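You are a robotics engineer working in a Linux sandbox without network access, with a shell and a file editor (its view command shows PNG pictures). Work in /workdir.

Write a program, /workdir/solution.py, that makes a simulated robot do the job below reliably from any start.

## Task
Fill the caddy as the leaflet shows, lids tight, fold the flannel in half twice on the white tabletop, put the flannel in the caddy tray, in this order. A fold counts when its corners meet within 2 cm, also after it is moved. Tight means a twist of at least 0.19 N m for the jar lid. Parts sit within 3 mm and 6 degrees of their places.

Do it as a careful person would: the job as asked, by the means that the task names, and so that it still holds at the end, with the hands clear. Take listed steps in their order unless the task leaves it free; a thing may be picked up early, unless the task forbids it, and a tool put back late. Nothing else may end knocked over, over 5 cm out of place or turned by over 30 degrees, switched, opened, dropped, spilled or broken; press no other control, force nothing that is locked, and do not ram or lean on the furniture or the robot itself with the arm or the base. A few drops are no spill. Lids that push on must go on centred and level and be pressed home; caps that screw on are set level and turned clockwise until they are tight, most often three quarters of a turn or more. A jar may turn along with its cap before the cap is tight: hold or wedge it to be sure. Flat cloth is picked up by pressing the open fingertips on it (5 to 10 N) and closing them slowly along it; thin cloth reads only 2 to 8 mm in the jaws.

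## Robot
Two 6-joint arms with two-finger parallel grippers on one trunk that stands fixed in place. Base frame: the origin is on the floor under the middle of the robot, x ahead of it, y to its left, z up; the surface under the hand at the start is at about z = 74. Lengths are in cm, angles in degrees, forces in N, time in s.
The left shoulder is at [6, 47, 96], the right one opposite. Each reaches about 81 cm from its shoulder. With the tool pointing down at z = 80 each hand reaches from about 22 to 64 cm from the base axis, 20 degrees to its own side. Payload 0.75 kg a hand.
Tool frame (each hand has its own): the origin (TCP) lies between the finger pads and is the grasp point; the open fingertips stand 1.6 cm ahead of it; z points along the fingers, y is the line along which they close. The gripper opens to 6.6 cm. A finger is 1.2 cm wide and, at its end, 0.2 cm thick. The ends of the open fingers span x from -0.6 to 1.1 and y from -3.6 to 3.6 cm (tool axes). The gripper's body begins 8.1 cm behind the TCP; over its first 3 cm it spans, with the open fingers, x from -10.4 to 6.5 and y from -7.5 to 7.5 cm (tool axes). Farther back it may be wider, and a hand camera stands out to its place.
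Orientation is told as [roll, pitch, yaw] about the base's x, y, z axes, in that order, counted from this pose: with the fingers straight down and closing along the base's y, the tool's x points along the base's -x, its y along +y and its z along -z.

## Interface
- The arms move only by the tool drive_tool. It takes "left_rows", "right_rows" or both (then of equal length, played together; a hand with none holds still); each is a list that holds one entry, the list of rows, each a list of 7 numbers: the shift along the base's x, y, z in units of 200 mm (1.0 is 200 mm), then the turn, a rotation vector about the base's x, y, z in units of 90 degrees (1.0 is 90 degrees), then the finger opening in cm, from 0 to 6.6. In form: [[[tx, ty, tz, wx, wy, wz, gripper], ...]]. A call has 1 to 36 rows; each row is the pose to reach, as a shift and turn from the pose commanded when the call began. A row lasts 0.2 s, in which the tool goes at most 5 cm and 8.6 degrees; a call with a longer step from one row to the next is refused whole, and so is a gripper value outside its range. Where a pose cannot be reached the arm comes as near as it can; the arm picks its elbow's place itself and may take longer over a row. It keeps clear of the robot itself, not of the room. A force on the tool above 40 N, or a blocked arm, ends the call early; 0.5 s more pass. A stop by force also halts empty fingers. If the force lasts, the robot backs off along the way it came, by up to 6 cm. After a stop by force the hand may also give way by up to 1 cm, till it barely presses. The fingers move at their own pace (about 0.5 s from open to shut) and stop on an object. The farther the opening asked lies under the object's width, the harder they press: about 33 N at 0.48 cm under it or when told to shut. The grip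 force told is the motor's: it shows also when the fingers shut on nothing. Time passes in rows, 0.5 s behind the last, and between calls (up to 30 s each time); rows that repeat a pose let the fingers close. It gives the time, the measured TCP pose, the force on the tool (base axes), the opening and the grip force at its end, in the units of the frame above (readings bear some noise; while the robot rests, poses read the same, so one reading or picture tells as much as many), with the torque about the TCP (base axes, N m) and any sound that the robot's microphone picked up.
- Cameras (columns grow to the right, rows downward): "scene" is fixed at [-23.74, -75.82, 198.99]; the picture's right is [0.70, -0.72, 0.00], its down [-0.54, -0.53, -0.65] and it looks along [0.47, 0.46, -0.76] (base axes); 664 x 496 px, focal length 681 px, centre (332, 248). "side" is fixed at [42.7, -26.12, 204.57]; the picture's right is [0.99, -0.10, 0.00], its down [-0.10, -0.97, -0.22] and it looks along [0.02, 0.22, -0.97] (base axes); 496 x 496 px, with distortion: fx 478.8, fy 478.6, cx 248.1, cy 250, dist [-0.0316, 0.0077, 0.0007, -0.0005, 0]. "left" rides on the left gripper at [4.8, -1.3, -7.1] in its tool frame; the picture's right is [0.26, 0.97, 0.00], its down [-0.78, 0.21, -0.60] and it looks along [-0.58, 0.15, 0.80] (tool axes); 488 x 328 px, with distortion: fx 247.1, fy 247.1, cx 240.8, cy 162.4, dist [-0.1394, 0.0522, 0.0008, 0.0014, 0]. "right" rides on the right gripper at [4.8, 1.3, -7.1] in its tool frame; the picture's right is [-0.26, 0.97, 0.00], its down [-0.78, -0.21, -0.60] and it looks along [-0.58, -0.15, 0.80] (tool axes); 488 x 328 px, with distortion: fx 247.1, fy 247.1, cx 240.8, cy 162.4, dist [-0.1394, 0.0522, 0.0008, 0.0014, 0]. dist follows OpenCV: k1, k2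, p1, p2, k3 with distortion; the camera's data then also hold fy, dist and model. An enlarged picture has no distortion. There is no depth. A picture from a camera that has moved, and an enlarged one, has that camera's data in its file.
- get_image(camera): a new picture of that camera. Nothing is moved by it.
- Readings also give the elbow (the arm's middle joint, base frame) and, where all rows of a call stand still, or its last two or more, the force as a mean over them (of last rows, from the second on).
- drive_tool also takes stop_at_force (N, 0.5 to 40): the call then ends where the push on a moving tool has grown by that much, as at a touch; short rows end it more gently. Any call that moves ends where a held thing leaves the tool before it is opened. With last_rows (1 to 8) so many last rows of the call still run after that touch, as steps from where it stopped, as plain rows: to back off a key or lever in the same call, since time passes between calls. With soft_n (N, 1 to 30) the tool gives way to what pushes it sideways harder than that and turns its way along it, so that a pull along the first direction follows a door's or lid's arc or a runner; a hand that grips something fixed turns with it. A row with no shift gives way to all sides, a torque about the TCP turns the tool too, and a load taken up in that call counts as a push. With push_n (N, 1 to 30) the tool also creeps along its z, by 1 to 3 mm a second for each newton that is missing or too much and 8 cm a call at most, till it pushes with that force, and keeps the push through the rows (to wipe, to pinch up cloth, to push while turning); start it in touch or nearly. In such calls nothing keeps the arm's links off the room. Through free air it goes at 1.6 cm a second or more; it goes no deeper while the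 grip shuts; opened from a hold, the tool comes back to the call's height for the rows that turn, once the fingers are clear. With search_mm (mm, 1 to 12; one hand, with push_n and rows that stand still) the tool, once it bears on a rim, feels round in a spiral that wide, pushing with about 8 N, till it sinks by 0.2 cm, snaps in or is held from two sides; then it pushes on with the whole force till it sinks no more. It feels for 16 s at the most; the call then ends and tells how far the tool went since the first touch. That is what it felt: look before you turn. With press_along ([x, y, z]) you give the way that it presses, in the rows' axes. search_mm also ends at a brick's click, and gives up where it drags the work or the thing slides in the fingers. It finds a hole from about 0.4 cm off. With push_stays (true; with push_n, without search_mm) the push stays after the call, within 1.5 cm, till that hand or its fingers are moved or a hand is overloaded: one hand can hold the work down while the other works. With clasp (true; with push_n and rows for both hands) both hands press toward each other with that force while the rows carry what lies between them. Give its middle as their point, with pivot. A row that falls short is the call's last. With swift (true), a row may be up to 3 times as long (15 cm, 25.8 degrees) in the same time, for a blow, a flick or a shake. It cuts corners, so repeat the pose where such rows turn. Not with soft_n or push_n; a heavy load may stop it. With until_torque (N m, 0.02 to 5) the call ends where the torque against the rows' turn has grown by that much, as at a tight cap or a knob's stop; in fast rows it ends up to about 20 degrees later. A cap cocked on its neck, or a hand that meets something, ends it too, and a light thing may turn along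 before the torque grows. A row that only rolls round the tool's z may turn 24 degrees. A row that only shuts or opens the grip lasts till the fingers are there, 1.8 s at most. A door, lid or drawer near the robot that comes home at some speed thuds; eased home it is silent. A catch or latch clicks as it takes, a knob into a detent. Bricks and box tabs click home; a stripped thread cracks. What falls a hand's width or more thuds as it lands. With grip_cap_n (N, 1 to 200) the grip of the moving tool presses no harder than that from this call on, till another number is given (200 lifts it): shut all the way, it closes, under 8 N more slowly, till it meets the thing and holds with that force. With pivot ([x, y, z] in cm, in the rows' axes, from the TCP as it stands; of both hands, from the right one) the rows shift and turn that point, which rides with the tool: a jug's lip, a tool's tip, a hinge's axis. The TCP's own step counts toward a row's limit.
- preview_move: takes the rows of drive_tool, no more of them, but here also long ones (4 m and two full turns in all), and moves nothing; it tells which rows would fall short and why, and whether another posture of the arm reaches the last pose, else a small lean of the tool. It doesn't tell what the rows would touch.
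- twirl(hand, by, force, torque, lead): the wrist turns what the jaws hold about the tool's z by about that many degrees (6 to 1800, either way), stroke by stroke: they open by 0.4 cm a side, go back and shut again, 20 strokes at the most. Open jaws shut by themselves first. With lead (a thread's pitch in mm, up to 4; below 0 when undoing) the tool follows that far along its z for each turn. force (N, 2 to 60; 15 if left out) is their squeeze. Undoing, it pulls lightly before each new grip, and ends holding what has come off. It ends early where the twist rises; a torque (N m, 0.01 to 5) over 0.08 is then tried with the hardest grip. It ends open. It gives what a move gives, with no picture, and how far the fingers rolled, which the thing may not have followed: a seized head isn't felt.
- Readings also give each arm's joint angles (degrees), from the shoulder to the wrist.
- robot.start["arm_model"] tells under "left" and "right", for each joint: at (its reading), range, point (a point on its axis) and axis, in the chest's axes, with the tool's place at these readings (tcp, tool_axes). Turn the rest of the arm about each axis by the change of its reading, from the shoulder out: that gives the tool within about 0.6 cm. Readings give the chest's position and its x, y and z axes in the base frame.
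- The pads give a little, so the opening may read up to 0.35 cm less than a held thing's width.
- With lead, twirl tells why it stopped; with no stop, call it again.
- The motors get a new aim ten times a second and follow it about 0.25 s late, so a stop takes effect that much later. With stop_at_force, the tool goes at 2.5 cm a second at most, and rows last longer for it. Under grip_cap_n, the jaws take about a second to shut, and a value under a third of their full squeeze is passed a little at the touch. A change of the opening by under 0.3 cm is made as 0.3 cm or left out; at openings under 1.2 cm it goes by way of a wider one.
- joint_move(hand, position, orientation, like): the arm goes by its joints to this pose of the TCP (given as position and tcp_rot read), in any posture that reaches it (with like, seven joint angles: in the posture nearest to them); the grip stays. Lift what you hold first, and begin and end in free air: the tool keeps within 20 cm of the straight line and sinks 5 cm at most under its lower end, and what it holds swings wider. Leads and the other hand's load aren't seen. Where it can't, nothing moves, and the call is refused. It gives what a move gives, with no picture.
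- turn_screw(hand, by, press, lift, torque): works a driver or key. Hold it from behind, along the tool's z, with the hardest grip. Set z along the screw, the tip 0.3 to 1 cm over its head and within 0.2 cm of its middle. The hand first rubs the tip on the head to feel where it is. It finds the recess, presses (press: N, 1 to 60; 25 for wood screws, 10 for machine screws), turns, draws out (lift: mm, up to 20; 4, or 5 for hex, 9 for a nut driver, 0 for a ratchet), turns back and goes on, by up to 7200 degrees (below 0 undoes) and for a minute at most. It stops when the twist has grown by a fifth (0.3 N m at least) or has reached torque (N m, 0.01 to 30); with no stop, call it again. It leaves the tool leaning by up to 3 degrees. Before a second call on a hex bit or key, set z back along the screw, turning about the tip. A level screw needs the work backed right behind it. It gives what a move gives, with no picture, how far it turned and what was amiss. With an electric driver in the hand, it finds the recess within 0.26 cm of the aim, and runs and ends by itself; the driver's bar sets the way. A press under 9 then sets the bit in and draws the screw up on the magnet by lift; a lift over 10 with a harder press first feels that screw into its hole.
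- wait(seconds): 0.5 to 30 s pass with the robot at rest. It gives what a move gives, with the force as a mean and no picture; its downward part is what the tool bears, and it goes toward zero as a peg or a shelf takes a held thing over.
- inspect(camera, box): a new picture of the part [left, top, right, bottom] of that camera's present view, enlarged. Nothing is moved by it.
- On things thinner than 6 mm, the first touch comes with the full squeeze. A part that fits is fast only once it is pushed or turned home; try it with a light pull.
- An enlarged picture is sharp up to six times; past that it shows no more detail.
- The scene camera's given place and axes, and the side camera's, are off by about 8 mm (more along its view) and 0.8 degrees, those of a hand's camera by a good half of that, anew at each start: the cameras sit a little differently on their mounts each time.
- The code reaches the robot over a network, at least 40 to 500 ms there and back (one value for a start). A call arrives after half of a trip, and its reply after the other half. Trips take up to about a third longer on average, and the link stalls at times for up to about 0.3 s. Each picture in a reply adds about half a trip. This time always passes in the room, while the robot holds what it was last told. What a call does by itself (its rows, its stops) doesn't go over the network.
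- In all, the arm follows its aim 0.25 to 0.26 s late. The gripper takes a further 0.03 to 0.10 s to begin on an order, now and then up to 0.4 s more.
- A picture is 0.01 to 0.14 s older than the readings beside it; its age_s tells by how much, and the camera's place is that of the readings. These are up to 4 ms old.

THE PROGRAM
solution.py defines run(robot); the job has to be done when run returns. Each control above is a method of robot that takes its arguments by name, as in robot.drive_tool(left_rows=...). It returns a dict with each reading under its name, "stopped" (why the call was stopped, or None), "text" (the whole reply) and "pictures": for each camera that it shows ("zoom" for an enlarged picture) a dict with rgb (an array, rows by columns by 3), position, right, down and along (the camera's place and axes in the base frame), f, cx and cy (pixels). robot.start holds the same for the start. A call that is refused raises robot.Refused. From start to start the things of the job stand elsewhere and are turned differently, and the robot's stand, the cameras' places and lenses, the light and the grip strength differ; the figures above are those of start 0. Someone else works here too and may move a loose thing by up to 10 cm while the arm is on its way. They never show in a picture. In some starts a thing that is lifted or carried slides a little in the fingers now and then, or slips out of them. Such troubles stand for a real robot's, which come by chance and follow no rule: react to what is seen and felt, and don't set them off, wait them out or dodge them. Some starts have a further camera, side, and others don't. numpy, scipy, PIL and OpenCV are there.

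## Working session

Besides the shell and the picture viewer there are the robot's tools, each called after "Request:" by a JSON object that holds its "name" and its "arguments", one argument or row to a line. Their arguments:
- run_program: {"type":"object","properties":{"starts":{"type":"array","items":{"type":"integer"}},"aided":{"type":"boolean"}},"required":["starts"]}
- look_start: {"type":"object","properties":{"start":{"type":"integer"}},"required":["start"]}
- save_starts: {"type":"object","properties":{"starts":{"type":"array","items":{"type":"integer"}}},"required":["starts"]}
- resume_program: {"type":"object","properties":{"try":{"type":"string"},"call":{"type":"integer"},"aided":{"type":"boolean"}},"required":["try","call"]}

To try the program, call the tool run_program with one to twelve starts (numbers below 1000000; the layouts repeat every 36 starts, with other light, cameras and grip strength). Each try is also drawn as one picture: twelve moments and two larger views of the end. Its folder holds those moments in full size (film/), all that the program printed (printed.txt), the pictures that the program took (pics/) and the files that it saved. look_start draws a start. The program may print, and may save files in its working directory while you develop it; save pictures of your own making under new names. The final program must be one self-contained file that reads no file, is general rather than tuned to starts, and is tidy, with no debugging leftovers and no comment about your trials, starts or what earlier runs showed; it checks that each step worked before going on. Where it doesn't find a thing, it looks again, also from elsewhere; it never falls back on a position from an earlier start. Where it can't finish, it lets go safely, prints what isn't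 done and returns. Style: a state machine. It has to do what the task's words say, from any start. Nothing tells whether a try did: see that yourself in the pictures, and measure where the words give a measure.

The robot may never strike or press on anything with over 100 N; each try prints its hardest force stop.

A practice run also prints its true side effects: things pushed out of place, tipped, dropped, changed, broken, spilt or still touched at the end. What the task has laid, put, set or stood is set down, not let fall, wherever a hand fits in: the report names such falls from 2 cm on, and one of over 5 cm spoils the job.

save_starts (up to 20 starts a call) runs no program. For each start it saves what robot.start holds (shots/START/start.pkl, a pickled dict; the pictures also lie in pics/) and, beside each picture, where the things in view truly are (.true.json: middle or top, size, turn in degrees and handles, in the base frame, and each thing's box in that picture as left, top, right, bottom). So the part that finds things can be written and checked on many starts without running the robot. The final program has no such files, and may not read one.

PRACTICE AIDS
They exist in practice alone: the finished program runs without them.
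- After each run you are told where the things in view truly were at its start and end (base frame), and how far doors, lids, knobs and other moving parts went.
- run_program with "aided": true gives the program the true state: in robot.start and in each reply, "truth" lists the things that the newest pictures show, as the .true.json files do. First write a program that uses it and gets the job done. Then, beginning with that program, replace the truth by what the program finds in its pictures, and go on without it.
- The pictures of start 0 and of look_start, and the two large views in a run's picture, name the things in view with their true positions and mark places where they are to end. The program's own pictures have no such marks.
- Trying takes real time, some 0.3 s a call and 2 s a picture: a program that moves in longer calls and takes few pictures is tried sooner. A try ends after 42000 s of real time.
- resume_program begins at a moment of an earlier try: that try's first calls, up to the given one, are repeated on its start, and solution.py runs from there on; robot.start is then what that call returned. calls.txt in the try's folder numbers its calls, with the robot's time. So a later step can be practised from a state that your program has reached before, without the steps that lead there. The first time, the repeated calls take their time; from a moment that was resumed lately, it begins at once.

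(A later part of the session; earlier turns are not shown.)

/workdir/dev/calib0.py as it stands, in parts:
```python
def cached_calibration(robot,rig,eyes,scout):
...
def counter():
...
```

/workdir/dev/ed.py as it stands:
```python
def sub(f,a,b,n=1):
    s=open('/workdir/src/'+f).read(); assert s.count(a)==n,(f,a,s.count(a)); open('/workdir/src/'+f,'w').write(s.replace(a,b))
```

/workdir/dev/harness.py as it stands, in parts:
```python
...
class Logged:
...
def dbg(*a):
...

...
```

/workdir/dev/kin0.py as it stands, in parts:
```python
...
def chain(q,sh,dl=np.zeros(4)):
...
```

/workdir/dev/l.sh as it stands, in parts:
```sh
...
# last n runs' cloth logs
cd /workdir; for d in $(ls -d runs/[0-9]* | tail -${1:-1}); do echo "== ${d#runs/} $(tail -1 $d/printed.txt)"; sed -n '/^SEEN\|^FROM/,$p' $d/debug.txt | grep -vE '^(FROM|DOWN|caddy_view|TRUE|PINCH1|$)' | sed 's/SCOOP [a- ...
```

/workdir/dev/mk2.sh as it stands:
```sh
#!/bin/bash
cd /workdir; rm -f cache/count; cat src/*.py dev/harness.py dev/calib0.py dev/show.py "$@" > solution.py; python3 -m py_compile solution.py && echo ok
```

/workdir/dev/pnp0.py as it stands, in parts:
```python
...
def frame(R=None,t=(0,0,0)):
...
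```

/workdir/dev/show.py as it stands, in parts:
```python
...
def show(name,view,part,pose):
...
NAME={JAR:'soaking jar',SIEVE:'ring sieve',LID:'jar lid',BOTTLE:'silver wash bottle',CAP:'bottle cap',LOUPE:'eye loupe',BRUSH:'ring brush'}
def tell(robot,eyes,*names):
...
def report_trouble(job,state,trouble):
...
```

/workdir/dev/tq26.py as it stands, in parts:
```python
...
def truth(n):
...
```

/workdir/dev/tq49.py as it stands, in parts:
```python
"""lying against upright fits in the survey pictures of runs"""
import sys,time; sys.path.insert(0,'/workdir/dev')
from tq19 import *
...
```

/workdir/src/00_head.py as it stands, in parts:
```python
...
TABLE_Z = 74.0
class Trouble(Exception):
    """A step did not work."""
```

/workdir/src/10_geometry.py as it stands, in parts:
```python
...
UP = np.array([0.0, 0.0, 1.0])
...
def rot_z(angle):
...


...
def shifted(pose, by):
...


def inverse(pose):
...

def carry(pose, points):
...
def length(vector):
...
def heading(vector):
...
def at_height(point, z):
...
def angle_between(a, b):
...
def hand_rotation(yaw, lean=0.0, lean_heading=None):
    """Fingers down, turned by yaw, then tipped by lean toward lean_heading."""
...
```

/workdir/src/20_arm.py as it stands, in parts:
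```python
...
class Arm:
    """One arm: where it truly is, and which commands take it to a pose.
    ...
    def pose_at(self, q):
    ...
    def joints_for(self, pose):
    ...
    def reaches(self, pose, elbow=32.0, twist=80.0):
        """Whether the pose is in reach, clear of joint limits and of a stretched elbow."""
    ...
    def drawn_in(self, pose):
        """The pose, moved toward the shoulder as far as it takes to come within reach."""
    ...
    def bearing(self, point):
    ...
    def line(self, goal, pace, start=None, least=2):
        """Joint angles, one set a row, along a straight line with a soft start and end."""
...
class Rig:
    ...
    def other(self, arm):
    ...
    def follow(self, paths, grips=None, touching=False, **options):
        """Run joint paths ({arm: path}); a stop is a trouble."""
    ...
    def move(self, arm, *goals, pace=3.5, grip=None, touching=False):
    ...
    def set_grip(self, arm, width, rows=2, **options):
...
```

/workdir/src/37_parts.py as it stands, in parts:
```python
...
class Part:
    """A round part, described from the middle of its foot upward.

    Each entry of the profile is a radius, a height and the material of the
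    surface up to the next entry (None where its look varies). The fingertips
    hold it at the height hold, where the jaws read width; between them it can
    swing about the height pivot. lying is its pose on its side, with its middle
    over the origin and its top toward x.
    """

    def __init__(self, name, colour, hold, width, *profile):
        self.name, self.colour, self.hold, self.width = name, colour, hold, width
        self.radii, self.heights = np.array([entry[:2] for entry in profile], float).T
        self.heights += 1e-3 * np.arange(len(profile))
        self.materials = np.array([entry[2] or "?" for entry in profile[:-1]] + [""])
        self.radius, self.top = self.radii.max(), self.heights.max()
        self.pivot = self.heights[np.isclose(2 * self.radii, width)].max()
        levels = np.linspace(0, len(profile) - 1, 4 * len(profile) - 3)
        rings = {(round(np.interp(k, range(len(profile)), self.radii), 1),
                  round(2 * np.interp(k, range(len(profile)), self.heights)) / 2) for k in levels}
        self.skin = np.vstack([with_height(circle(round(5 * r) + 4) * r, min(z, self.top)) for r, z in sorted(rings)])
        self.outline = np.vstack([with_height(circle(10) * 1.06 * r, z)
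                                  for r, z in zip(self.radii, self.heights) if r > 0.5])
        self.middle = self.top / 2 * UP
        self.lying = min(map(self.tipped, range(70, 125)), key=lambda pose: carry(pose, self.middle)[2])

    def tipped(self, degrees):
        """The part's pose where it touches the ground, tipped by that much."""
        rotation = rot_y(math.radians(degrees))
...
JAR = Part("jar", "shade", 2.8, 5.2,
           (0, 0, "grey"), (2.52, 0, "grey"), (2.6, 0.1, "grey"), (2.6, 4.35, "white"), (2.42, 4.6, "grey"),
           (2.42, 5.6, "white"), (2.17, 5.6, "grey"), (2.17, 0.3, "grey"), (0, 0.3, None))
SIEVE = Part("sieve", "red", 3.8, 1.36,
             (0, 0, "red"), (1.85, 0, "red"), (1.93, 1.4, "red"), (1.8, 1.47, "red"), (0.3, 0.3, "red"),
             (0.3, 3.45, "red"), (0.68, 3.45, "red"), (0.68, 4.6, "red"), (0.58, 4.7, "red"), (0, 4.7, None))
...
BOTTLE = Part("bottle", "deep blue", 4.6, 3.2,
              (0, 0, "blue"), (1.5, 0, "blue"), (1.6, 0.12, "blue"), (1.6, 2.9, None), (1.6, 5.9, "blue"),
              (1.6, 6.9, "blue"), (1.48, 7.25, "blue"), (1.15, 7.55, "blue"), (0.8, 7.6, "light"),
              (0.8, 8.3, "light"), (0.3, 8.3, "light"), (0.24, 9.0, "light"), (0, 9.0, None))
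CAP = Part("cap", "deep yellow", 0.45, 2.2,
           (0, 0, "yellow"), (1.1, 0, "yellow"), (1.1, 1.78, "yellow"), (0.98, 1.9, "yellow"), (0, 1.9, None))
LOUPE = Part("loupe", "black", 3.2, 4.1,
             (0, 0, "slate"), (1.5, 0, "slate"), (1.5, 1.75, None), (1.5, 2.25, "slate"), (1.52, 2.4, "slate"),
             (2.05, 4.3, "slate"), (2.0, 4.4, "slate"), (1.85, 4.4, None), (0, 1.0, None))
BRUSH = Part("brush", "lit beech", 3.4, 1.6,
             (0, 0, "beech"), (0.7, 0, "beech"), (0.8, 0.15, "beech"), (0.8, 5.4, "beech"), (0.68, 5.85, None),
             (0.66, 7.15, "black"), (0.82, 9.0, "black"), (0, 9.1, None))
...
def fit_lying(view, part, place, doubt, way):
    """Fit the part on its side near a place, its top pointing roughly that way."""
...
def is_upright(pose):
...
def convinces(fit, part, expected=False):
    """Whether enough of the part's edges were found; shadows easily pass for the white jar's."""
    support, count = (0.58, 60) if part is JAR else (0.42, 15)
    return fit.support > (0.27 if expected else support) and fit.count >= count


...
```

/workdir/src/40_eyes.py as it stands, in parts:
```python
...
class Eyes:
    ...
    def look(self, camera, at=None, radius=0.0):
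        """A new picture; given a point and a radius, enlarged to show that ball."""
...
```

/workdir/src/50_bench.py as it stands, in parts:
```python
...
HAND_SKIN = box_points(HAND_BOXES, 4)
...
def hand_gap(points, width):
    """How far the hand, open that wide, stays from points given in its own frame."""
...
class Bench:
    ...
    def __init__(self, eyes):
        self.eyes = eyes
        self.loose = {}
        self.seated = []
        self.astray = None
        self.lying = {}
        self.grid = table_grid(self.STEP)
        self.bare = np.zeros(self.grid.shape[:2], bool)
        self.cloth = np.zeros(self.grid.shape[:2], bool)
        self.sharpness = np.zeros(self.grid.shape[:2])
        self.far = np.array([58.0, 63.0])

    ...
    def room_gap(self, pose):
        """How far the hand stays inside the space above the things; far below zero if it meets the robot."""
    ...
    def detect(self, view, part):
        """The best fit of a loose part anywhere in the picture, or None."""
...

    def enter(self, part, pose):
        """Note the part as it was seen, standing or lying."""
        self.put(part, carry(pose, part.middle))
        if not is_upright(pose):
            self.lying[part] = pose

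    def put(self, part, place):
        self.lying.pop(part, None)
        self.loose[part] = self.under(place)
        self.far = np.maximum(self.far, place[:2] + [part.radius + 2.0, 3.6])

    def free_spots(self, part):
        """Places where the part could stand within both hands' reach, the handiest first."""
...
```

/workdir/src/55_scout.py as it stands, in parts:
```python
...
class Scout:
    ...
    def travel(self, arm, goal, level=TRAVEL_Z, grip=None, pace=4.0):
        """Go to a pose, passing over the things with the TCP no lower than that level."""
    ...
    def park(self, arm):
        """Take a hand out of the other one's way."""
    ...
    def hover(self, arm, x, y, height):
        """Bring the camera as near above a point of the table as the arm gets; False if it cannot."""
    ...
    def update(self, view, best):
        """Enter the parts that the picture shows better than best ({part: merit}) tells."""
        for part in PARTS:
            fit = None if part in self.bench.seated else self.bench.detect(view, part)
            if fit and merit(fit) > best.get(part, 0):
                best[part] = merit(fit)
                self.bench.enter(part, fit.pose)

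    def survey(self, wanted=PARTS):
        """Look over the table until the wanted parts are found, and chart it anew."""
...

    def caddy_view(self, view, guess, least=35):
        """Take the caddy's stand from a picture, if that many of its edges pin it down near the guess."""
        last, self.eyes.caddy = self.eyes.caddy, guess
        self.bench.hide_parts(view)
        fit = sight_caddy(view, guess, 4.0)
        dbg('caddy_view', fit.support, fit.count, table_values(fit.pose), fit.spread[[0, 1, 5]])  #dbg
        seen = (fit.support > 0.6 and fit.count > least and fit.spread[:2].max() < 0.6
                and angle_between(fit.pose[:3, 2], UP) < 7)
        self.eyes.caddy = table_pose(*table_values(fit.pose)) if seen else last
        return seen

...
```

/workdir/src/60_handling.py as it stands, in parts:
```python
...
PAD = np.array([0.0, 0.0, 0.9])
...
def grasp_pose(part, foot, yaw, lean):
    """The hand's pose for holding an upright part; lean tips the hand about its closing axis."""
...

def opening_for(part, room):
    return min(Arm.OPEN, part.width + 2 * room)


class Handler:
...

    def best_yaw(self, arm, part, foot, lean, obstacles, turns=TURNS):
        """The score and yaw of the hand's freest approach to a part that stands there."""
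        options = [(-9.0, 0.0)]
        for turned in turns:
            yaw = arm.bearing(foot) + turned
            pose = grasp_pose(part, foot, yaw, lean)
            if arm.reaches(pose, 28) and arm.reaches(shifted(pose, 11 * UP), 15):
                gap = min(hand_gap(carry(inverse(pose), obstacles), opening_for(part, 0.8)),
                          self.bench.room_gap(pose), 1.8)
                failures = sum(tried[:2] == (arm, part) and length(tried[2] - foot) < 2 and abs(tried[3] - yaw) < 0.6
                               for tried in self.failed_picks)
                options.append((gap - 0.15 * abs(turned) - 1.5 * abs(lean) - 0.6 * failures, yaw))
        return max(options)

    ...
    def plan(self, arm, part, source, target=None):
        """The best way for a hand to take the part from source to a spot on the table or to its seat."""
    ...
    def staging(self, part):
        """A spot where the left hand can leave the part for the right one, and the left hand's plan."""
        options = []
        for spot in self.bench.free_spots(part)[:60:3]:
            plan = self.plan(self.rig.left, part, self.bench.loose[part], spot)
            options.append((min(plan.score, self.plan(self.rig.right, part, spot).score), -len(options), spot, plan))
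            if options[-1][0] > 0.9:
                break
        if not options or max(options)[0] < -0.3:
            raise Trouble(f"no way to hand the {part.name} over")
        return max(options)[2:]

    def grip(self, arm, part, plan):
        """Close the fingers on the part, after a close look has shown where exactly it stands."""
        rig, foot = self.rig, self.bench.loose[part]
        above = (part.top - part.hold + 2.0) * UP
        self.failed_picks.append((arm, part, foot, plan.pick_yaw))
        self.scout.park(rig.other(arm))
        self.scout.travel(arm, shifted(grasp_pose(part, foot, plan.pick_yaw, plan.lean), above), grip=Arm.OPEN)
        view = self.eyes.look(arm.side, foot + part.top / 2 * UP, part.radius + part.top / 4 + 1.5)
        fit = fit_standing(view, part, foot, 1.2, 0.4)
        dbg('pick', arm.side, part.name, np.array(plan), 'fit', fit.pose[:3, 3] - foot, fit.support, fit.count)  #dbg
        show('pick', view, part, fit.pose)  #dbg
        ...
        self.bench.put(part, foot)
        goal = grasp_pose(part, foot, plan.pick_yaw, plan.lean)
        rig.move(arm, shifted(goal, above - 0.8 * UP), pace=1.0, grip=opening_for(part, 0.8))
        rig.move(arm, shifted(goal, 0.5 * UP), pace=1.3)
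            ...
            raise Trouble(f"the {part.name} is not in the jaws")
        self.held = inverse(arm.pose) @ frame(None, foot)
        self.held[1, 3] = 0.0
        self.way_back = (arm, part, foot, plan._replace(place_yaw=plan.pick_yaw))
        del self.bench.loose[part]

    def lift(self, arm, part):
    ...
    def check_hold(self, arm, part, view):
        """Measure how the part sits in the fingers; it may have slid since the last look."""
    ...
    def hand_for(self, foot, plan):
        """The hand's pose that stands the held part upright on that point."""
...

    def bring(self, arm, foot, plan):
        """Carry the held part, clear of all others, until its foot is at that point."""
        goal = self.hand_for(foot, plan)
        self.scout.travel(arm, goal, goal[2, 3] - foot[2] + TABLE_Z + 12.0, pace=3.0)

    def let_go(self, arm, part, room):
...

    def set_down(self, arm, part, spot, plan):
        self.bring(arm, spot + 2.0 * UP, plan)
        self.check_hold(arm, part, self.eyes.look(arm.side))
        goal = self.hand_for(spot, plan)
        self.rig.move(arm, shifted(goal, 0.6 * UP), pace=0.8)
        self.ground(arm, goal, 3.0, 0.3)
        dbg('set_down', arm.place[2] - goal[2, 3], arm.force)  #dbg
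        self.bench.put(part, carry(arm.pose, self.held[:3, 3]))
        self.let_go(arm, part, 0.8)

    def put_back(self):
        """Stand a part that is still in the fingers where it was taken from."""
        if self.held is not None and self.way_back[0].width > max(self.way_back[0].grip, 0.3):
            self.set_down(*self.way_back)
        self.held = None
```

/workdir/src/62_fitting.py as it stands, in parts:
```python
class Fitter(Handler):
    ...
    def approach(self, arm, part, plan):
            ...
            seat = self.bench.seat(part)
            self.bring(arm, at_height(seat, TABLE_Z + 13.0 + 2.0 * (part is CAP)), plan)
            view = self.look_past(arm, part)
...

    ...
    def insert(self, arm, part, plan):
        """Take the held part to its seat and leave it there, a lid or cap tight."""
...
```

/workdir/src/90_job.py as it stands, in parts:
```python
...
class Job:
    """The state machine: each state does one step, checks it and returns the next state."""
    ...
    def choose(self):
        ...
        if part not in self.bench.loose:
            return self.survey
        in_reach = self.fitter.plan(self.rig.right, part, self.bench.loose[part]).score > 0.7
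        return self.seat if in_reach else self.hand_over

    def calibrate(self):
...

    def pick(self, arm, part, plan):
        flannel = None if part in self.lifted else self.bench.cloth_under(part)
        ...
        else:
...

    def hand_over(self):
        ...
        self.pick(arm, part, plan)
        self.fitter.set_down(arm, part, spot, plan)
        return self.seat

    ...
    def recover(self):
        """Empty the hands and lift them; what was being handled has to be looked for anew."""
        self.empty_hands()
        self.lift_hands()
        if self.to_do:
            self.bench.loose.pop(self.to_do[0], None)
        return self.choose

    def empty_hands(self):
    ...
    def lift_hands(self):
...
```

```bash
cd /workdir && grep -n "bring(\|set_down(\|way_back\|class Stower\|class Folder\|class Toucher\|^class " src/*.py; python3 - <<'E'
import sys; sys.path.insert(0,'/workdir/dev')
from ed import sub
sub('50_bench.py','''        self.lying = {}
''','')
sub('50_bench.py','''    def enter(self, part, pose):
        """Note the part as it was seen, standing or lying."""
        self.put(part, carry(pose, part.middle))
        if not is_upright(pose):
            self.lying[part] = pose

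''','')
sub('50_bench.py','''        self.lying.pop(part, None)
''','')
sub('55_scout.py','self.bench.enter(part, fit.pose)','self.bench.put(part, carry(fit.pose, part.middle))')
sub('55_scout.py','''    def caddy_view(self''','''    def examine(self, part):
        """The part's pose, standing or lying, as an enlarged picture from above shows it."""
        place = self.bench.loose[part]
        for arm in sorted(self.rig.arms, key=lambda arm: length(place - arm.kin.shoulder)):
            if self.hover(arm, *place[:2], 14.0):
                view = self.eyes.look(arm.side, place + part.radius * UP, part.top / 2 + 4.5)
                fit = self.bench.detect(view, part)
                dbg('EXAMINE', part.name, angle_between(view.eye - place, UP), fit and (fit.pose[:3, 2], fit.support, fit.count))  #dbg
                tell(self.rig.robot, self.eyes, NAME[part])  #dbg
                show('examine', view, part, fit.pose if fit else frame(None, place))  #dbg
                if fit:
                    self.bench.put(part, carry(fit.pose, part.middle))
                    return fit.pose
        raise Trouble(f"the {part.name} is not where it was")

    def caddy_view(self''')
sub('60_handling.py','''def opening_for(''','''def side_grasp(part, flip, lean):
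    """The hand's pose, in the frame of a part that lies on its side, for holding it from beyond its top."""
    rotation, pad = hand_rotation(flip, lean, math.pi), carry(part.lying, (part.hold + 0.6) * UP)
    return inverse(part.lying) @ frame(rotation, at_height(pad, max(pad[2], 1.1)) - rotation @ PAD)


def opening_for(''')
sub('60_handling.py','''    def best_yaw(self''','''    def gap(self, pose, width, obstacles):
        """How far the hand, open that wide, stays from the obstacles, the table and the room."""
        return min(hand_gap(carry(inverse(pose), obstacles), width), self.bench.room_gap(pose),
                   carry(pose, HAND_SKIN)[:, 2].min() - TABLE_Z, 1.8)

    def room(self, arm, part, pose, obstacles):
        """The hand's gap where it takes or leaves the part in that pose; far below zero out of reach."""
        if arm.reaches(pose, 28) and arm.reaches(shifted(pose, 11 * UP), 15):
            return self.gap(pose, opening_for(part, 0.8), obstacles)
        return -9.0

    def best_yaw(self''')
sub('60_handling.py','''        options = [(-9.0, 0.0)]
        for turned in turns:
            yaw = arm.bearing(foot) + turned
            pose = grasp_pose(part, foot, yaw, lean)
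            if arm.reaches(pose, 28) and arm.reaches(shifted(pose, 11 * UP), 15):
                gap = min(hand_gap(carry(inverse(pose), obstacles), opening_for(part, 0.8)),
                          self.bench.room_gap(pose), 1.8)
                failures = sum(tried[:2] == (arm, part) and length(tried[2] - foot) < 2 and abs(tried[3] - yaw) < 0.6
                               for tried in self.failed_picks)
                options.append((gap - 0.15 * abs(turned) - 1.5 * abs(lean) - 0.6 * failures, yaw))
''','''        options = []
        for turned in turns:
            yaw = arm.bearing(foot) + turned
            room = self.room(arm, part, grasp_pose(part, foot, yaw, lean), obstacles)
            failures = sum(tried[:2] == (arm, part) and length(tried[2] - foot) < 2 and abs(tried[3] - yaw) < 0.6
                           for tried in self.failed_picks)
            options.append((room - 0.15 * abs(turned) - 1.5 * abs(lean) - 0.6 * failures, yaw))
''')
sub('60_handling.py','''        goal = grasp_pose(part, foot, plan.pick_yaw, plan.lean)
        rig.move(arm, shifted(goal, above - 0.8 * UP)''','''        self.close_on(arm, part, frame(None, foot), grasp_pose(part, foot, plan.pick_yaw, plan.lean), above)

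    def close_on(self, arm, part, pose, goal, above):
        """Lower the hand from above to its goal, and close the fingers on the part that rests in that pose."""
        rig = self.rig
        rig.move(arm, shifted(goal, above - 0.8 * UP)''')
sub('60_handling.py','foot + part.top / 2 * UP','foot + part.middle')
sub('60_handling.py','''        self.held = inverse(arm.pose) @ frame(None, foot)
        self.held[1, 3] = 0.0
        self.way_back = (arm, part, foot, plan._replace(place_yaw=plan.pick_yaw))
        del self.bench.loose[part]
''','''        self.held = inverse(arm.pose) @ pose
        self.held[1, 3] = 0.0
        self.way_back = (arm, part, self.bench.loose.pop(part))
''')
sub('60_handling.py','''    def bring(self, arm, foot, plan):
        """Carry the held part, clear of all others, until its foot is at that point."""
        goal = self.hand_for(foot, plan)
        self.scout.travel(arm, goal, goal[2, 3] - foot[2] + TABLE_Z + 12.0, pace=3.0)
''','''    def clear_height(self, part, pose, obstacles):
        """The least height for the TCP at which the hand in that pose, and the part in it, pass over all things."""
        outline, middle = carry(pose @ self.held, part.outline), carry(pose @ self.held, part.middle)
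        near = length((obstacles - middle)[:, :2]) < length((outline - middle)[:, :2]).max() + 2.5
        least = obstacles[near, 2].max(initial=TABLE_Z) + 2.5 - outline[:, 2].min()
        for rise in least + np.arange(0.0, 10.0, 1.5):
            if self.gap(shifted(pose, rise * UP), part.width, obstacles) > 1.7:
                break
        return pose[2, 3] + min(rise, TABLE_Z + 13.0 - outline[:, 2].min())

    def bring(self, arm, part, goal):
        """Carry the held part to the hand's goal, no higher than the things on the way call for."""
        poses = [arm.pose] + [arm.pose_at(q) for q in arm.line(goal, 3.0)]
        places, obstacles = np.array(poses)[:, :2, 3], self.bench.obstacles([part])
        heights = np.maximum([self.clear_height(part, pose, obstacles) for pose in poses],
                             goal[2, 3] * (length(places - places[-1]) < 6.0))
        heights = (heights - 0.8 * np.maximum(length(places - places[:, None]) - 3.0, 0.0)).max(1)
        poses = [arm.drawn_in(frame(pose[:3, :3], at_height(pose[:3, 3], z))) for pose, z in zip(poses, heights)]
        path = arm.line(poses[0], 3.0) + [arm.joints_for(pose) for pose in poses[1:]]
        self.rig.follow({arm: path + arm.line(goal, 3.0, path[-1])})
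''')
sub('60_handling.py','''    def set_down(self, arm, part, spot, plan):
        self.bring(arm, spot + 2.0 * UP, plan)
        self.check_hold(arm, part, self.eyes.look(arm.side))
        goal = self.hand_for(spot, plan)
''','''    def set_down(self, arm, part, goal):
        """Leave the held part on the table, where it is with the hand at that goal."""
        self.bring(arm, part, shifted(goal, 2.0 * UP))
        foot = carry(goal, self.held[:3, 3])
        self.check_hold(arm, part, self.eyes.look(arm.side))
        goal = shifted(goal, foot - carry(goal, self.held[:3, 3]))
''')
sub('60_handling.py','''        self.bench.put(part, carry(arm.pose, self.held[:3, 3]))
''','''        self.bench.put(part, carry(arm.pose @ self.held, part.middle))
''')
sub('60_handling.py','''    def put_back(self):
        """Stand a part that is still in the fingers where it was taken from."""
        if self.held is not None and self.way_back[0].width > max(self.way_back[0].grip, 0.3):
            self.set_down(*self.way_back)
        self.held = None
''','''    def goals(self, arm, part, grasp, rests, spots):
        """The goals at which a hand with that grasp has room to leave the part, resting in one of these poses."""
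        obstacles = self.bench.obstacles([part])
        for rest, spot in itertools.product(rests, spots):
            goals = [frame(rot_z(way), spot) @ rest @ grasp for way in np.radians(np.arange(0, 360, 15))]
            rooms = [self.room(arm, part, goal, obstacles) - 0.1 * abs(arm.joints_for(goal)[5]) for goal in goals]
            yield from (goals[k] for k in np.argsort(rooms)[::-1] if rooms[k] > 0.2)

    def put_back(self):
        """Leave a part that is still in the fingers where it was taken from, or as near there as the grip allows."""
        if self.held is not None and self.way_back[0].width > max(self.way_back[0].grip, 0.3):
            arm, part, source = self.way_back
            spots = [source, *sorted(self.bench.free_spots(part), key=lambda spot: length(spot - source))[::3]]
            for goal in self.goals(arm, part, inverse(self.held), part.stances + [part.lying], spots):
                self.set_down(arm, part, goal)
                break
        self.held = None

    def ways_up(self, part, pose, lean, rests):
        """Each hand, grasp and goal by which the lying part can be brought to rest in one of these poses."""
        obstacles, spots = self.bench.obstacles([part]), self.bench.free_spots(part)[:120:8]
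        for arm, flip in itertools.product(self.rig.arms, (0.0, math.pi)):
            grasp = side_grasp(part, flip, math.radians(lean))
            if self.room(arm, part, pose @ grasp, obstacles) > 0.2:
                yield from ((arm, grasp, goal) for goal in self.goals(arm, part, grasp, rests, spots))

    def stand_up(self, part, pose):
        """Stand a toppled part up; where no hand can, lay it down so that one can."""
        turns = ((arm, grasp, goal) for arm, grasp, goal in self.ways_up(part, pose, 0, [part.lying])
                 if any(self.ways_up(part, goal @ inverse(grasp), 40, part.stances)))
        for arm, grasp, goal in itertools.chain(self.ways_up(part, pose, 40, part.stances), turns):
            above, place = (part.radius + 3.5) * UP, self.bench.loose[part]
            self.scout.park(self.rig.other(arm))
            self.scout.travel(arm, shifted(pose @ grasp, above), grip=Arm.OPEN)
            view = self.eyes.look(arm.side, carry(pose, part.middle), part.top / 2 + 3.0)
            fit = fit_lying(view, part, place, 1.2, heading(pose[:3, 2]))
            dbg('STAND', arm.side, part.name, (pose @ grasp)[:3, 2], (goal @ inverse(grasp))[:3, 2:].T.ravel(), 'fit', carry(fit.pose, part.middle) - carry(pose, part.middle), angle_between(fit.pose[:3, 2], pose[:3, 2]), fit.support, fit.count)  #dbg
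            show('side', view, part, fit.pose)  #dbg
            if not convinces(fit, part, True):
                raise Trouble(f"the {part.name} is not where it was")
            self.close_on(arm, part, fit.pose, fit.pose @ grasp, above)
            return self.set_down(arm, part, goal)
        raise Trouble(f"there is no room to stand the {part.name} up")
''')
sub('37_parts.py','''key=lambda pose: carry(pose, self.middle)[2])
''','''key=lambda pose: carry(pose, self.middle)[2])
        topples = math.degrees(math.atan2(self.radii[1], self.top / 2))
        self.stances = [self.tipped(degrees) for degrees in np.arange(0, topples / 2, 9)]
''')
sub('37_parts.py','''    over the origin and its top toward x.
''','''    over the origin and its top toward x; from its stances it settles upright.
''')
sub('62_fitting.py','self.bring(arm, at_height(seat, TABLE_Z + 13.0 + 2.0 * (part is CAP)), plan)','self.bring(arm, part, self.hand_for(at_height(seat, TABLE_Z + 13.0 + 2.0 * (part is CAP)), plan))')
sub('90_job.py','self.fitter.set_down(arm, part, spot, plan)','self.fitter.set_down(arm, part, self.fitter.hand_for(spot, plan))')
sub('90_job.py','''            return self.survey
''','''            return self.survey
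        if part is self.bench.astray:
            return self.retrieve
''')
sub('90_job.py','''    def pick(self''','''    def retrieve(self):
        """See from close by how the part that is astray rests, and stand it up if it has toppled."""
        part = self.to_do[0]
        for _ in range(3):
            pose = self.scout.examine(part)
            if is_upright(pose):
                self.bench.astray = None
                return self.choose
            self.fitter.stand_up(part, pose)
        raise Trouble(f"the {part.name} does not stay upright")

    def pick(self''')
sub('90_job.py','''        self.empty_hands()
        self.lift_hands()
        if self.to_do:
            self.bench.loose.pop(self.to_do[0], None)
''','''        self.empty_hands()
        self.lift_hands()
        if self.to_do:
            slipped = self.bench.loose.pop(self.to_do[0], None) is None
            self.bench.astray = self.to_do[0] if slipped or self.troubles > 1 else self.bench.astray
''')
E
grep -n "def strip_off" -A22 src/*.py
```

```text
src/00_head.py:16:class Trouble(Exception):
src/15_kinematics.py:1:class Kinematics:
src/20_arm.py:4:class Arm:
src/20_arm.py:138:class Rig:
src/30_view.py:58:class View:
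src/37_parts.py:3:class Part:
src/40_eyes.py:17:class Eyes:
src/50_bench.py:38:class Bench:
src/55_scout.py:3:class Scout:
src/60_handling.py:20:class Handler:
src/60_handling.py:28:        self.way_back = None
src/60_handling.py:108:        self.way_back = (arm, part, foot, plan._replace(place_yaw=plan.pick_yaw))
src/60_handling.py:178:    def bring(self, arm, foot, plan):
src/60_handling.py:202:    def set_down(self, arm, part, spot, plan):
src/60_handling.py:203:        self.bring(arm, spot + 2.0 * UP, plan)
src/60_handling.py:214:        if self.held is not None and self.way_back[0].width > max(self.way_back[0].grip, 0.3):
src/60_handling.py:215:            self.set_down(*self.way_back)
src/62_fitting.py:1:class Fitter(Handler):
src/62_fitting.py:14:            self.bring(arm, at_height(seat, TABLE_Z + 13.0 + 2.0 * (part is CAP)), plan)
src/70_outline.py:8:class Outline:
src/72_touch.py:35:class Toucher:
src/75_folding.py:13:class Folder(Toucher):
src/77_stowing.py:3:class Stower(Folder):
src/90_job.py:3:class Job:
src/90_job.py:76:        self.fitter.set_down(arm, part, spot, plan)
src/72_touch.py:250:    def strip_off(self, arm, foot, way):
src/72_touch.py-251-        """Draw the part in a hand off the flannel, which the other hand holds back in case it clings."""
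src/72_touch.py-252-        other = self.rig.other(arm)
src/72_touch.py-253-        places = [(hand_rotation(other.bearing(point) + twist, lean, other.bearing(point)), point)
src/72_touch.py-254-                  for point in foot + 0.1 * UP - np.outer((12, 14, 16, 18, 22, 26), way)
src/72_touch.py-255-                  for lean in np.radians([25, 35, 45, 15]) for twist in np.radians([0, -30, 30])]
src/72_touch.py-256-        places = [place for place in places
src/72_touch.py-257-                  if hand_gap(carry(inverse(resting_at(*place)) @ arm.pose, HAND_SKIN), 4.0) > 2.0]
src/72_touch.py-258-        place = self.first_fit(places, lambda place: ({other: [resting_at(*place)]}, []), "hold the flannel back",
src/72_touch.py-259-                               self.MARGINS[-1:])
src/72_touch.py-260-        pulls = [[shifted(arm.pose, reach * (rot_z(angle) @ way) + height * UP)
src/72_touch.py-261-                  for reach, height in ((0, 0.5), (8, 0.6), (10.5, 6.5))]
src/72_touch.py-262-                 for angle in np.radians([0, -15, 15, -30, 30, -50, 50])]
src/72_touch.py-263-        pull = self.first_fit(pulls, lambda poses: ({arm: poses}, []), "draw the part off", ((20, 2.0), (20, 0.3)))
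src/72_touch.py-264-        self.scout.travel(other, shifted(resting_at(*place), 5 * UP - 8 * way))
src/72_touch.py-265-        hold, _ = self.land({other: place}, 2.5, 26.0)
src/72_touch.py-266-        self.rig.play({arm: arm.commands(arm.route(pull, 1.2))})
src/72_touch.py-267-        spy_strip(self, arm)  #dbg
src/72_touch.py-268-        self.rise(hold, 5.0)
src/72_touch.py-269-        self.scout.park(other)
src/72_touch.py-270-
src/72_touch.py-271-    def lay(self, tracks, way):
src/72_touch.py-272-        """Lay what hangs from the hands along their tracks, open the fingers and lift them off."""
```

```bash
cd /workdir && python3 - <<'E'
import sys; sys.path.insert(0,'/workdir/dev')
from ed import sub
sub('60_handling.py','''        heights = np.maximum([self.clear_height(part, pose, obstacles) for pose in poses],
                             goal[2, 3] * (length(places - places[-1]) < 6.0))
        heights = (heights - 0.8 * np.maximum(length(places - places[:, None]) - 3.0, 0.0)).max(1)
''','''        apart = length(places - places[:, None])
        heights = np.max([[self.clear_height(part, pose, obstacles) for pose in poses],
                          arm.place[2] * (apart[0] < 6.0), goal[2, 3] * (apart[-1] < 6.0)], axis=0)
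        heights = (heights - 0.8 * np.maximum(apart - 3.0, 0.0)).max(1)
        dbg('bring', arm.side, part.name, (heights - heights[0] + 0 * self.held[2, 3]).round(0).astype(int), heights[0] - arm.place[2])  #dbg
''')
sub('37_parts.py','''    support, count = (0.58, 60) if part is JAR else (0.42, 15)
''','''    support, count = (0.72, 30) if not is_upright(fit.pose) else (0.58, 60) if part is JAR else (0.42, 15)
''')
E
cat > dev/exp100.py <<'E'
def main(raw):
    """topples parts on purpose and lets the job's states stand them up"""
    robot=Logged(raw); job=Job(robot); cached_calibration(robot,job.rig,job.eyes,job.scout); job.calibrated=True
    F,B,rig=job.fitter,job.bench,job.rig; v=counter(); rng=np.random.default_rng(v+SEED)
    job.scout.survey()
    for part in SETS[v%len(SETS)]:
        job.to_do=[part]; job.troubles=0; dbg(''); dbg('PART',part.name,robot.n)
        try:
            B.astray=part; job.scout.examine(part); B.astray=None
            arm=rig.right if F.plan(rig.right,part,B.loose[part]).score>.7 else rig.left
            spot=F.staging(part)[0] if arm is rig.left else B.loose[part]
            spot=at_height((max(spot[0],31),spot[1]),74)
            job.pick(arm,part,F.plan(arm,part,B.loose[part],spot))
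            for h in (.8,2,3,4,5,6):
                goals=list(F.goals(arm,part,inverse(F.held),[part.tipped({CAP:80,JAR:75,SIEVE:70,LOUPE:60}.get(part,45))@frame(rot_z(a)) for a in (0,1.57,3.14,4.71)],[spot+h*UP]))
                goals=[g for g in goals if (g@F.held)[0,2]>-.35]
                if len(goals)>3: break
            F.bring(arm,part,goals[rng.integers(len(goals))]); rig.set_grip(arm,6.6,4); F.held=None; dbg('dropped',h,robot.n)
        except Trouble as e: dbg('SETUP',e)
        state=job.recover
        while state not in (job.seat,job.hand_over) and job.troubles<3:
            try: state=state()
            except Trouble as e: report_trouble(job,state,e); job.troubles+=1; state=job.recover
        job.eyes.look('scene'); tell(robot,job.eyes,NAME[part]); print(part.name,job.troubles,robot.truth[NAME[part]].get('tilt'),robot.n)
        B.astray=None
SEED=0
SETS=[(SIEVE,CAP,BRUSH),(LOUPE,BOTTLE,JAR)]
E
dev/mk2.sh dev/exp100.py
```

```text
ok
```

Request:
{"name": "run_program", "arguments": {
  "starts": [10081,10083,10086,10090],
  "aided": true
}}

```text
start 10081: the program ran to its end; ended at 497 s after 274 calls; force stops 0; side effects: none; picture: runs/196_start10081/film.png
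truly, at the start (base frame, cm): caddy middle [43.6, -30.3, 75.5], turned -100.0 degrees; soaking jar middle [26.3, 8.3, 76.8], turned -168.0 degrees; ring sieve middle [51.5, 47.1, 76.3], turned -28.0 degrees; silver wash bottle middle [37.1, 20.4, 78.5], turned -27.0 degrees; eye loupe middle [29.2, 29.6, 76.2], turned 163.0 degrees; ring brush middle [50.3, 30.3, 78.5], turned -105.0 degrees; jar lid middle [42.0, 34.7, 74.7], turned 83.0 degrees; bottle cap middle [27.8, 22.9, 75.0], turned -66.0 degrees; flannel middle [48.2, 4.5, 74.2], its own corners [[31.9, 17.2, 74.1], [34.9, -11.2, 74.3], [64.5, -8.3, 74.1], [61.6, 20.2, 74.1]], 96% lying open; white tabletop top [56.2, 7.5, 74.0], turned -90.0 degrees; caddy tray top [48.2, -31.1, 74.8], turned -100.0 degrees
truly, at the end (base frame, cm): caddy middle [43.6, -30.3, 75.5], turned -100.0 degrees; soaking jar middle [26.3, 8.3, 76.8], turned -168.0 degrees; ring sieve middle [25.4, -6.7, 75.4], turned -20.0 degrees; silver wash bottle middle [37.1, 20.4, 78.5], turned -27.0 degrees; eye loupe middle [29.2, 29.6, 76.2], turned 163.0 degrees; ring brush middle [29.9, -3.6, 74.8], turned 160.0 degrees; jar lid middle [42.0, 34.7, 74.7], turned 83.0 degrees; bottle cap middle [29.2, -0.1, 75.0], turned 136.0 degrees; flannel middle [48.2, 4.5, 74.2], its own corners [[31.9, 17.2, 74.1], [34.9, -11.2, 74.2], [64.5, -8.3, 74.1], [61.6, 20.2, 74.1]], 96% lying open; white tabletop top [56.2, 7.5, 74.0], turned -90.0 degrees; caddy tray top [48.2, -31.1, 74.8], turned -100.0 degrees
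sieve 3 109 91
cap 0 0 161
brush 3 90 274

start 10083: the program ran to its end; ended at 375 s after 202 calls; force stops 0; side effects: none; picture: runs/196_start10083/film.png
truly, at the start (base frame, cm): caddy middle [41.8, -29.3, 75.5], turned -23.0 degrees; soaking jar middle [48.2, 29.2, 76.8], turned -158.0 degrees; ring sieve middle [60.0, 41.0, 76.3], turned 7.0 degrees; silver wash bottle middle [27.0, 12.1, 78.5], turned 128.0 degrees; eye loupe middle [34.7, 34.4, 76.2], turned -81.0 degrees; ring brush middle [29.8, 41.8, 78.5], turned -53.0 degrees; jar lid middle [46.7, 53.1, 74.7], turned 41.0 degrees; bottle cap middle [40.8, 40.8, 75.0], turned 143.0 degrees; flannel middle [50.0, 5.5, 74.2], its own corners [[34.6, 19.3, 74.1], [35.7, -9.2, 74.3], [65.3, -8.4, 74.1], [64.4, 20.2, 74.1]], 97% lying open; white tabletop top [56.2, 7.5, 74.0], turned -90.0 degrees; caddy tray top [43.6, -25.0, 74.8], turned -23.0 degrees
truly, at the end (base frame, cm): caddy middle [41.8, -29.3, 75.5], turned -23.0 degrees; soaking jar middle [48.2, 29.2, 76.8], turned -158.0 degrees; ring sieve middle [60.0, 41.0, 76.3], turned 7.0 degrees; silver wash bottle middle [25.4, 5.5, 78.5], turned -56.0 degrees; eye loupe middle [31.0, -0.4, 76.2], turned -116.0 degrees; ring brush middle [29.8, 41.8, 78.5], turned -53.0 degrees; jar lid middle [46.7, 53.1, 74.7], turned 41.0 degrees; bottle cap middle [40.8, 40.8, 75.0], turned 143.0 degrees; flannel middle [50.0, 5.5, 74.2], its own corners [[34.6, 19.3, 74.1], [35.7, -9.2, 74.3], [65.3, -8.4, 74.1], [64.4, 20.2, 74.1]], 97% lying open; white tabletop top [56.2, 7.5, 74.0], turned -90.0 degrees; caddy tray top [43.6, -25.0, 74.8], turned -23.0 degrees; supply carton middle [80.5, 47.0, 79.0], turned -87.0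 degrees
loupe 0 0 86
bottle 0 0 136
jar 3 0 202

start 10086: the program ran to its end; ended at 413 s after 207 calls; force stops 0; side effects: soak jar is still touched; picture: runs/196_start10086/film.png
truly, at the start (base frame, cm): caddy middle [42.5, -29.1, 75.5], turned -158.0 degrees; soaking jar middle [27.5, -2.1, 76.8], turned 59.0 degrees; ring sieve middle [37.2, 32.2, 76.3], turned 65.0 degrees; silver wash bottle middle [30.6, 27.2, 78.5], turned -51.0 degrees; eye loupe middle [57.7, 35.3, 76.2], turned 28.0 degrees; ring brush middle [27.8, 36.9, 78.5], turned -74.0 degrees; jar lid middle [34.7, 47.0, 74.7], turned -92.0 degrees; bottle cap middle [46.4, 26.8, 75.0], turned 111.0 degrees; flannel middle [49.7, 6.1, 74.2], its own corners [[33.7, 19.2, 74.1], [36.1, -9.3, 74.3], [65.7, -7.1, 74.1], [63.4, 21.5, 74.1]], 97% lying open; white tabletop top [56.2, 7.5, 74.0], turned -90.0 degrees; caddy tray top [44.2, -33.4, 74.8], turned -158.0 degrees; leaflet middle [76.6, -12.1, 87.3], turned -93.0 degrees
truly, at the end (base frame, cm): caddy middle [42.5, -29.1, 75.5], turned -158.0 degrees; soaking jar middle [13.1, 2.6, 16.5], turned 0.0 degrees; ring sieve middle [37.2, 32.2, 76.3], turned 65.0 degrees; silver wash bottle middle [33.0, -9.7, 78.5], turned 63.0 degrees; eye loupe middle [25.8, 8.6, 76.2], turned 44.0 degrees; ring brush middle [27.8, 36.9, 78.5], turned -74.0 degrees; jar lid middle [34.7, 47.0, 74.7], turned -92.0 degrees; bottle cap middle [46.4, 26.8, 75.0], turned 111.0 degrees; flannel middle [49.7, 6.1, 74.2], its own corners [[33.7, 19.2, 74.1], [36.1, -9.4, 74.2], [65.7, -7.1, 74.1], [63.4, 21.5, 74.1]], 97% lying open; white tabletop top [56.2, 7.5, 74.0], turned -90.0 degrees; caddy tray top [44.2, -33.4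, 74.8], turned -158.0 degrees
loupe 0 0 66
bottle 0 0 119
jar 3 91 207

start 10090: the program ran to its end; ended at 179 s after 134 calls; force stops 0; side effects: soak sieve on the floor; wash cap is still touched; picture: runs/196_start10090/film.png
truly, at the start (base frame, cm): caddy middle [38.7, -30.5, 75.5], turned -14.0 degrees; soaking jar middle [33.0, 36.6, 76.8], turned 60.0 degrees; ring sieve middle [40.9, 34.5, 76.3], turned 175.0 degrees; silver wash bottle middle [54.9, 27.6, 78.5], turned 88.0 degrees; eye loupe middle [36.2, 23.9, 76.2], turned 107.0 degrees; ring brush middle [39.6, 40.6, 78.5], turned -98.0 degrees; jar lid middle [48.7, 43.5, 74.7], turned 162.0 degrees; bottle cap middle [29.2, 25.9, 75.0], turned 165.0 degrees; flannel middle [48.2, 4.5, 74.2], its own corners [[31.9, 17.2, 74.1], [34.9, -11.2, 74.3], [64.5, -8.3, 74.1], [61.6, 20.2, 74.1]], 96% lying open; white tabletop top [56.2, 7.5, 74.0], turned -90.0 degrees; caddy tray top [39.8, -26.1, 74.8], turned -14.0 degrees
truly, at the end (base frame, cm): caddy middle [38.7, -30.5, 75.5], turned -14.0 degrees; soaking jar middle [33.0, 36.6, 76.8], turned 60.0 degrees; ring sieve middle [7.3, -17.4, 6.0], turned 161.0 degrees; silver wash bottle middle [54.9, 27.6, 78.5], turned 88.0 degrees; eye loupe middle [36.2, 23.9, 76.2], turned 107.0 degrees; ring brush middle [39.6, 40.6, 78.5], turned -98.0 degrees; jar lid middle [48.7, 43.5, 74.7], turned 162.0 degrees; bottle cap middle [29.3, 26.1, 77.3], turned 164.0 degrees; flannel middle [48.2, 4.5, 74.2], its own corners [[31.9, 17.2, 74.1], [34.9, -11.2, 74.3], [64.5, -8.3, 74.1], [61.6, 20.2, 74.1]], 96% lying open; white tabletop top [56.2, 7.5, 74.0], turned -90.0 degrees; caddy tray top [39.8, -26.1, 74.8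], turned -14.0 degrees
sieve 3 109 121
```

```bash
cd /workdir && for d in runs/196_*; do echo "== $d"; grep -E "PART|EXAMINE|STAND|TROUBLE|SETUP|dropped|set_down|CRASH|Error|^TRUE|gripped" $d/debug.txt | sed -E 's/TRUE [a-z ]+ \[[^]]*\]/  T/; s/\[\(array.*//; s/array//g' | cut -c1-150 | awk '/^  T/{printf "%s", $0; next}{printf "\n%s",$0}' | sed -E 's/ +/ /g; s/ \[[0-9.-]+, [0-9.]+\]( |$)/ /g'; done
```

```text
== runs/196_start10081

PART sieve 14
EXAMINE sieve 16.95 (([0., 0., 1.]), 0.9833333333333333, 59) T [51.5, 47.1, 76.3] 0 
gripped 1.25 0.1 [ 0.15 -0.15 -0.07]
dropped 4 29
EXAMINE sieve 17.21 (([-0.67, -0.66, -0.33]), 0.7777777777777778, 77) T [25.4, -6.7, 75.4] 109 
TROUBLE 47 retrieve there is no room to stand the sieve up T [25.4, -6.7, 75.4] 109 
EXAMINE sieve 17.32 (([-0.67, -0.66, -0.33]), 0.7920792079207921, 80) T [25.4, -6.7, 75.4] 109 
TROUBLE 67 retrieve there is no room to stand the sieve up T [25.4, -6.7, 75.4] 109 
EXAMINE sieve 17.14 (([-0.67, -0.66, -0.33]), 0.7676767676767676, 76) T [25.4, -6.7, 75.4] 109 
TROUBLE 87 retrieve there is no room to stand the sieve up T [25.4, -6.7, 75.4] 109 T [25.4, -6.7, 75.4] 109 
PART cap 91
EXAMINE cap 17.07 (([0., 0., 1.]), 0.8723404255319149, 41) T [27.8, 22.9, 75.0] 0 
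gripped 2.14 0.07 [ 0.24 0. -0.16]
dropped 6 105
EXAMINE cap 17.62 (([-0.07, 1. , 0.03]), 1.0, 47) T [37.8, 8.0, 75.2] 89 
STAND left cap [-0. 0.03 -1. ] [ 0.5 -0.87 0. 28.32 0.82 75.1 ] fit [0.01 0.08 0.08] 1.97 0.98 47
gripped 2.11 0.06 [ 0.11 0.15 -0.1 ]
set_down -0.02 [ 1.5 -3.6 13.2]
EXAMINE cap 17.3 (([ 0.49, -0.87, 0.01]), 0.9583333333333334, 46) T [29.2, 0.4, 75.1] 89 
STAND right cap [-0.31 0.55 -0.77] [-0.11 0.11 0.99 28.91 -0.11 74.17] fit [0.03 0.43 0.03] 0.69 0.67 32
gripped 2.11 0.05 [ 0.04 -0.07 0.09]
set_down 0.32 [-2.4 -6.6 15.7]
EXAMINE cap 17.52 (([0., 0., 1.]), 0.9583333333333334, 46) T [29.2, -0.1, 75.0] 0 T [29.2, -0.1, 75.0] 0 
PART brush 161
EXAMINE brush 17.16 (([0., 0., 1.]), 0.8275862068965517, 72) T [50.3, 30.3, 78.5] 0 
gripped 1.47 0.0 [-0.04 -0.06 -0.13]
dropped 0.8 177
EXAMINE brush 16.9 None T [29.9, -3.6, 74.8] 90 
EXAMINE brush 17.54 None T [29.9, -3.6, 74.8] 90 
TROUBLE 204 retrieve the brush is not where it was T [29.9, -3.6, 74.8] 90 
EXAMINE brush 18.16 None T [29.9, -3.6, 74.8] 90 
EXAMINE brush 18.01 None T [29.9, -3.6, 74.8] 90 
TROUBLE 240 retrieve the brush is not where it was T [29.9, -3.6, 74.8] 90 
EXAMINE brush 17.65 None T [29.9, -3.6, 74.8] 90 
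EXAMINE brush 17.18 None T [29.9, -3.6, 74.8] 90 
TROUBLE 270 retrieve the brush is not where it was T [29.9, -3.6, 74.8] 90 T [29.9, -3.6, 74.8] 90 == runs/196_start10083

PART loupe 14
EXAMINE loupe 17.13 (([0., 0., 1.]), 0.45901639344262296, 28) T [34.7, 34.4, 76.2] 0 
gripped 3.91 0.04 [-0.07 -0.02 -0.13]
dropped 0.8 27
EXAMINE loupe 16.82 (([0.42, 0.9 , 0.13]), 0.7333333333333333, 55) T [27.8, 2.5, 75.8] 82 
STAND left loupe [ 0. 0.01 -1. ] [ 0.5 -0.86 0.12 28.91 1.89 75.51] fit [-0.02 0.08 0.08] 0.48 0.68 49
gripped 3.9 0.03 [-0.1 0.04 -0.03]
set_down 0.28 [ 1.6 -1.7 15.8]
EXAMINE loupe 17.12 None T [30.2, -0.2, 75.7] 83 
EXAMINE loupe 17.3 (([ 0.55, -0.83, 0.13]), 0.7297297297297297, 54) T [30.2, -0.2, 75.7] 83 
STAND right loupe [-0.35 0.53 -0.77] [ 0. -0. 1. 30. -0. 74.] fit [-0.5 0.69 -0.18] 0.67 0.84 61
gripped 3.9 0.06 [ 0.04 0.08 -0.14]
set_down -0.06 [-3. -3.6 0.8]
EXAMINE loupe 17.0 (([0., 0., 1.]), 0.9193548387096774, 57) T [31.0, -0.4, 76.2] 0 T [31.0, -0.4, 76.2] 0 
PART bottle 86
EXAMINE bottle 17.38 (([0., 0., 1.]), 0.8415841584158416, 85) T [27.0, 12.1, 78.5] 0 
gripped 2.96 0.08 [ 0.07 0.25 -0.04]
dropped 0.8 101
EXAMINE bottle 16.73 (([ 0.96, -0.29, 0. ]), 0.8217821782178217, 83) T [33.6, 12.4, 75.7] 89 
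STAND left bottle [-0.61 0.19 -0.77] [-0. 0. 1. 25.2 6. 74. ] fit [ 0.26 -0.13 -0.17] 0.14 0.92 97
gripped 2.96 0.03 [-0.16 0.04 0.1 ]
set_down 0.06 [-3. 5. 10.]
EXAMINE bottle 16.78 (([0., 0., 1.]), 0.84, 84) T [25.4, 5.5, 78.5] 0 T [25.4, 5.5, 78.5] 0 
PART jar 136
EXAMINE jar 17.16 None T [48.2, 29.2, 76.8] 0 
SETUP the jar is not where it was
EXAMINE jar 16.94 None T [48.2, 29.2, 76.8] 0 
TROUBLE 156 retrieve the jar is not where it was T [48.2, 29.2, 76.8] 0 
EXAMINE jar 16.93 None T [48.2, 29.2, 76.8] 0 
TROUBLE 177 retrieve the jar is not where it was T [48.2, 29.2, 76.8] 0 
EXAMINE jar 16.94 None T [48.2, 29.2, 76.8] 0 
TROUBLE 198 retrieve the jar is not where it was T [48.2, 29.2, 76.8] 0 T [48.2, 29.2, 76.8] 0 == runs/196_start10086

PART loupe 14
EXAMINE loupe 17.03 (([0., 0., 1.]), 0.9375, 60) T [57.7, 35.3, 76.2] 0 
gripped 3.95 0.13 [-0.01 0.04 0.11]
dropped 0.8 30
EXAMINE loupe 17.11 (([0.85, 0.52, 0.12]), 0.8051948051948052, 62) T [29.9, 6.6, 75.8] 82 
STAND left loupe [-0.55 -0.33 -0.77] [-0. 0. 1. 25.2 8.4 74. ] fit [ 0.06 0.04 -0.03] 0.64 0.89 58
gripped 3.86 0.04 [-0. -0.01 -0.24]
set_down -0.02 [-5.1 5.9 11.7]
EXAMINE loupe 16.87 (([0., 0., 1.]), 0.9682539682539683, 61) T [25.8, 8.6, 76.2] 0 T [25.8, 8.6, 76.2] 0 
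PART bottle 66
EXAMINE bottle 16.77 (([0., 0., 1.]), 0.9, 90) T [30.6, 27.2, 78.5] 0 
gripped 2.94 0.08 [ 0.02 0.02 -0.16]
dropped 0.8 80
EXAMINE bottle 16.83 (([0.54, 0.84, 0.02]), 0.9428571428571428, 99) T [35.4, 3.2, 75.7] 89 
STAND left bottle [-0.34 -0.53 -0.78] [-0. -0. 1. 32.4 -9.6 74. ] fit [ 0.04 0.04 -0.05] 0.99 0.91 96
gripped 2.97 0.08 [ 0.04 -0.03 0.04]
set_down 0.13 [-3.1 4.1 7.1]
EXAMINE bottle 17.72 (([0., 0., 1.]), 0.8526315789473684, 81) T [33.0, -9.7, 78.5] 0 T [33.0, -9.7, 78.5] 0 
PART jar 119
EXAMINE jar 17.97 (([0., 0., 1.]), 0.8489583333333334, 163) T [27.5, -2.1, 76.8] 0 
gripped 5.04 0.07 [ 0.05 0.18 -0.04]
dropped 6 133
TROUBLE 148 retrieve the jar is not where it was T [13.1, 2.6, 16.5] 91 
EXAMINE jar 36.5 None T [13.1, 2.6, 16.5] 91 
TROUBLE 180 retrieve the jar is not where it was T [13.1, 2.6, 16.5] 91 
EXAMINE jar 16.81 None T [13.1, 2.6, 16.5] 91 
EXAMINE jar 28.77 None T [13.1, 2.6, 16.5] 91 
TROUBLE 203 retrieve the jar is not where it was T [13.1, 2.6, 16.5] 91 T [13.1, 2.6, 16.5] 91 == runs/196_start10090

PART sieve 14
EXAMINE sieve 16.44 (([0., 0., 1.]), 0.8852459016393442, 54) T [40.9, 34.5, 76.3] 0 
gripped 1.28 0.09 [0.07 0.09 0.08]
dropped 4 27
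TROUBLE 57 survey not found: sieve T [7.3, -17.4, 6.0] 109 
TROUBLE 87 survey not found: sieve T [7.3, -17.4, 6.0] 109 
TROUBLE 117 survey not found: sieve T [7.3, -17.4, 6.0] 109 T [7.3, -17.4, 6.0] 109 
PART cap 121
EXAMINE cap 16.44 (([0., 0., 1.]), 0.9361702127659575, 44) T [29.2, 25.9, 75.0] 0 
gripped 2.09 0.07 [-0.04 0.05 -0.05]
CRASH Traceback (most recent call last):
 F.bring(arm,part,goals[rng.integers(len(goals))]); rig.set_grip(arm,6.6,4); F.held=None; dbg('dropped',h,robot.n)
ValueError: high <= 0
```

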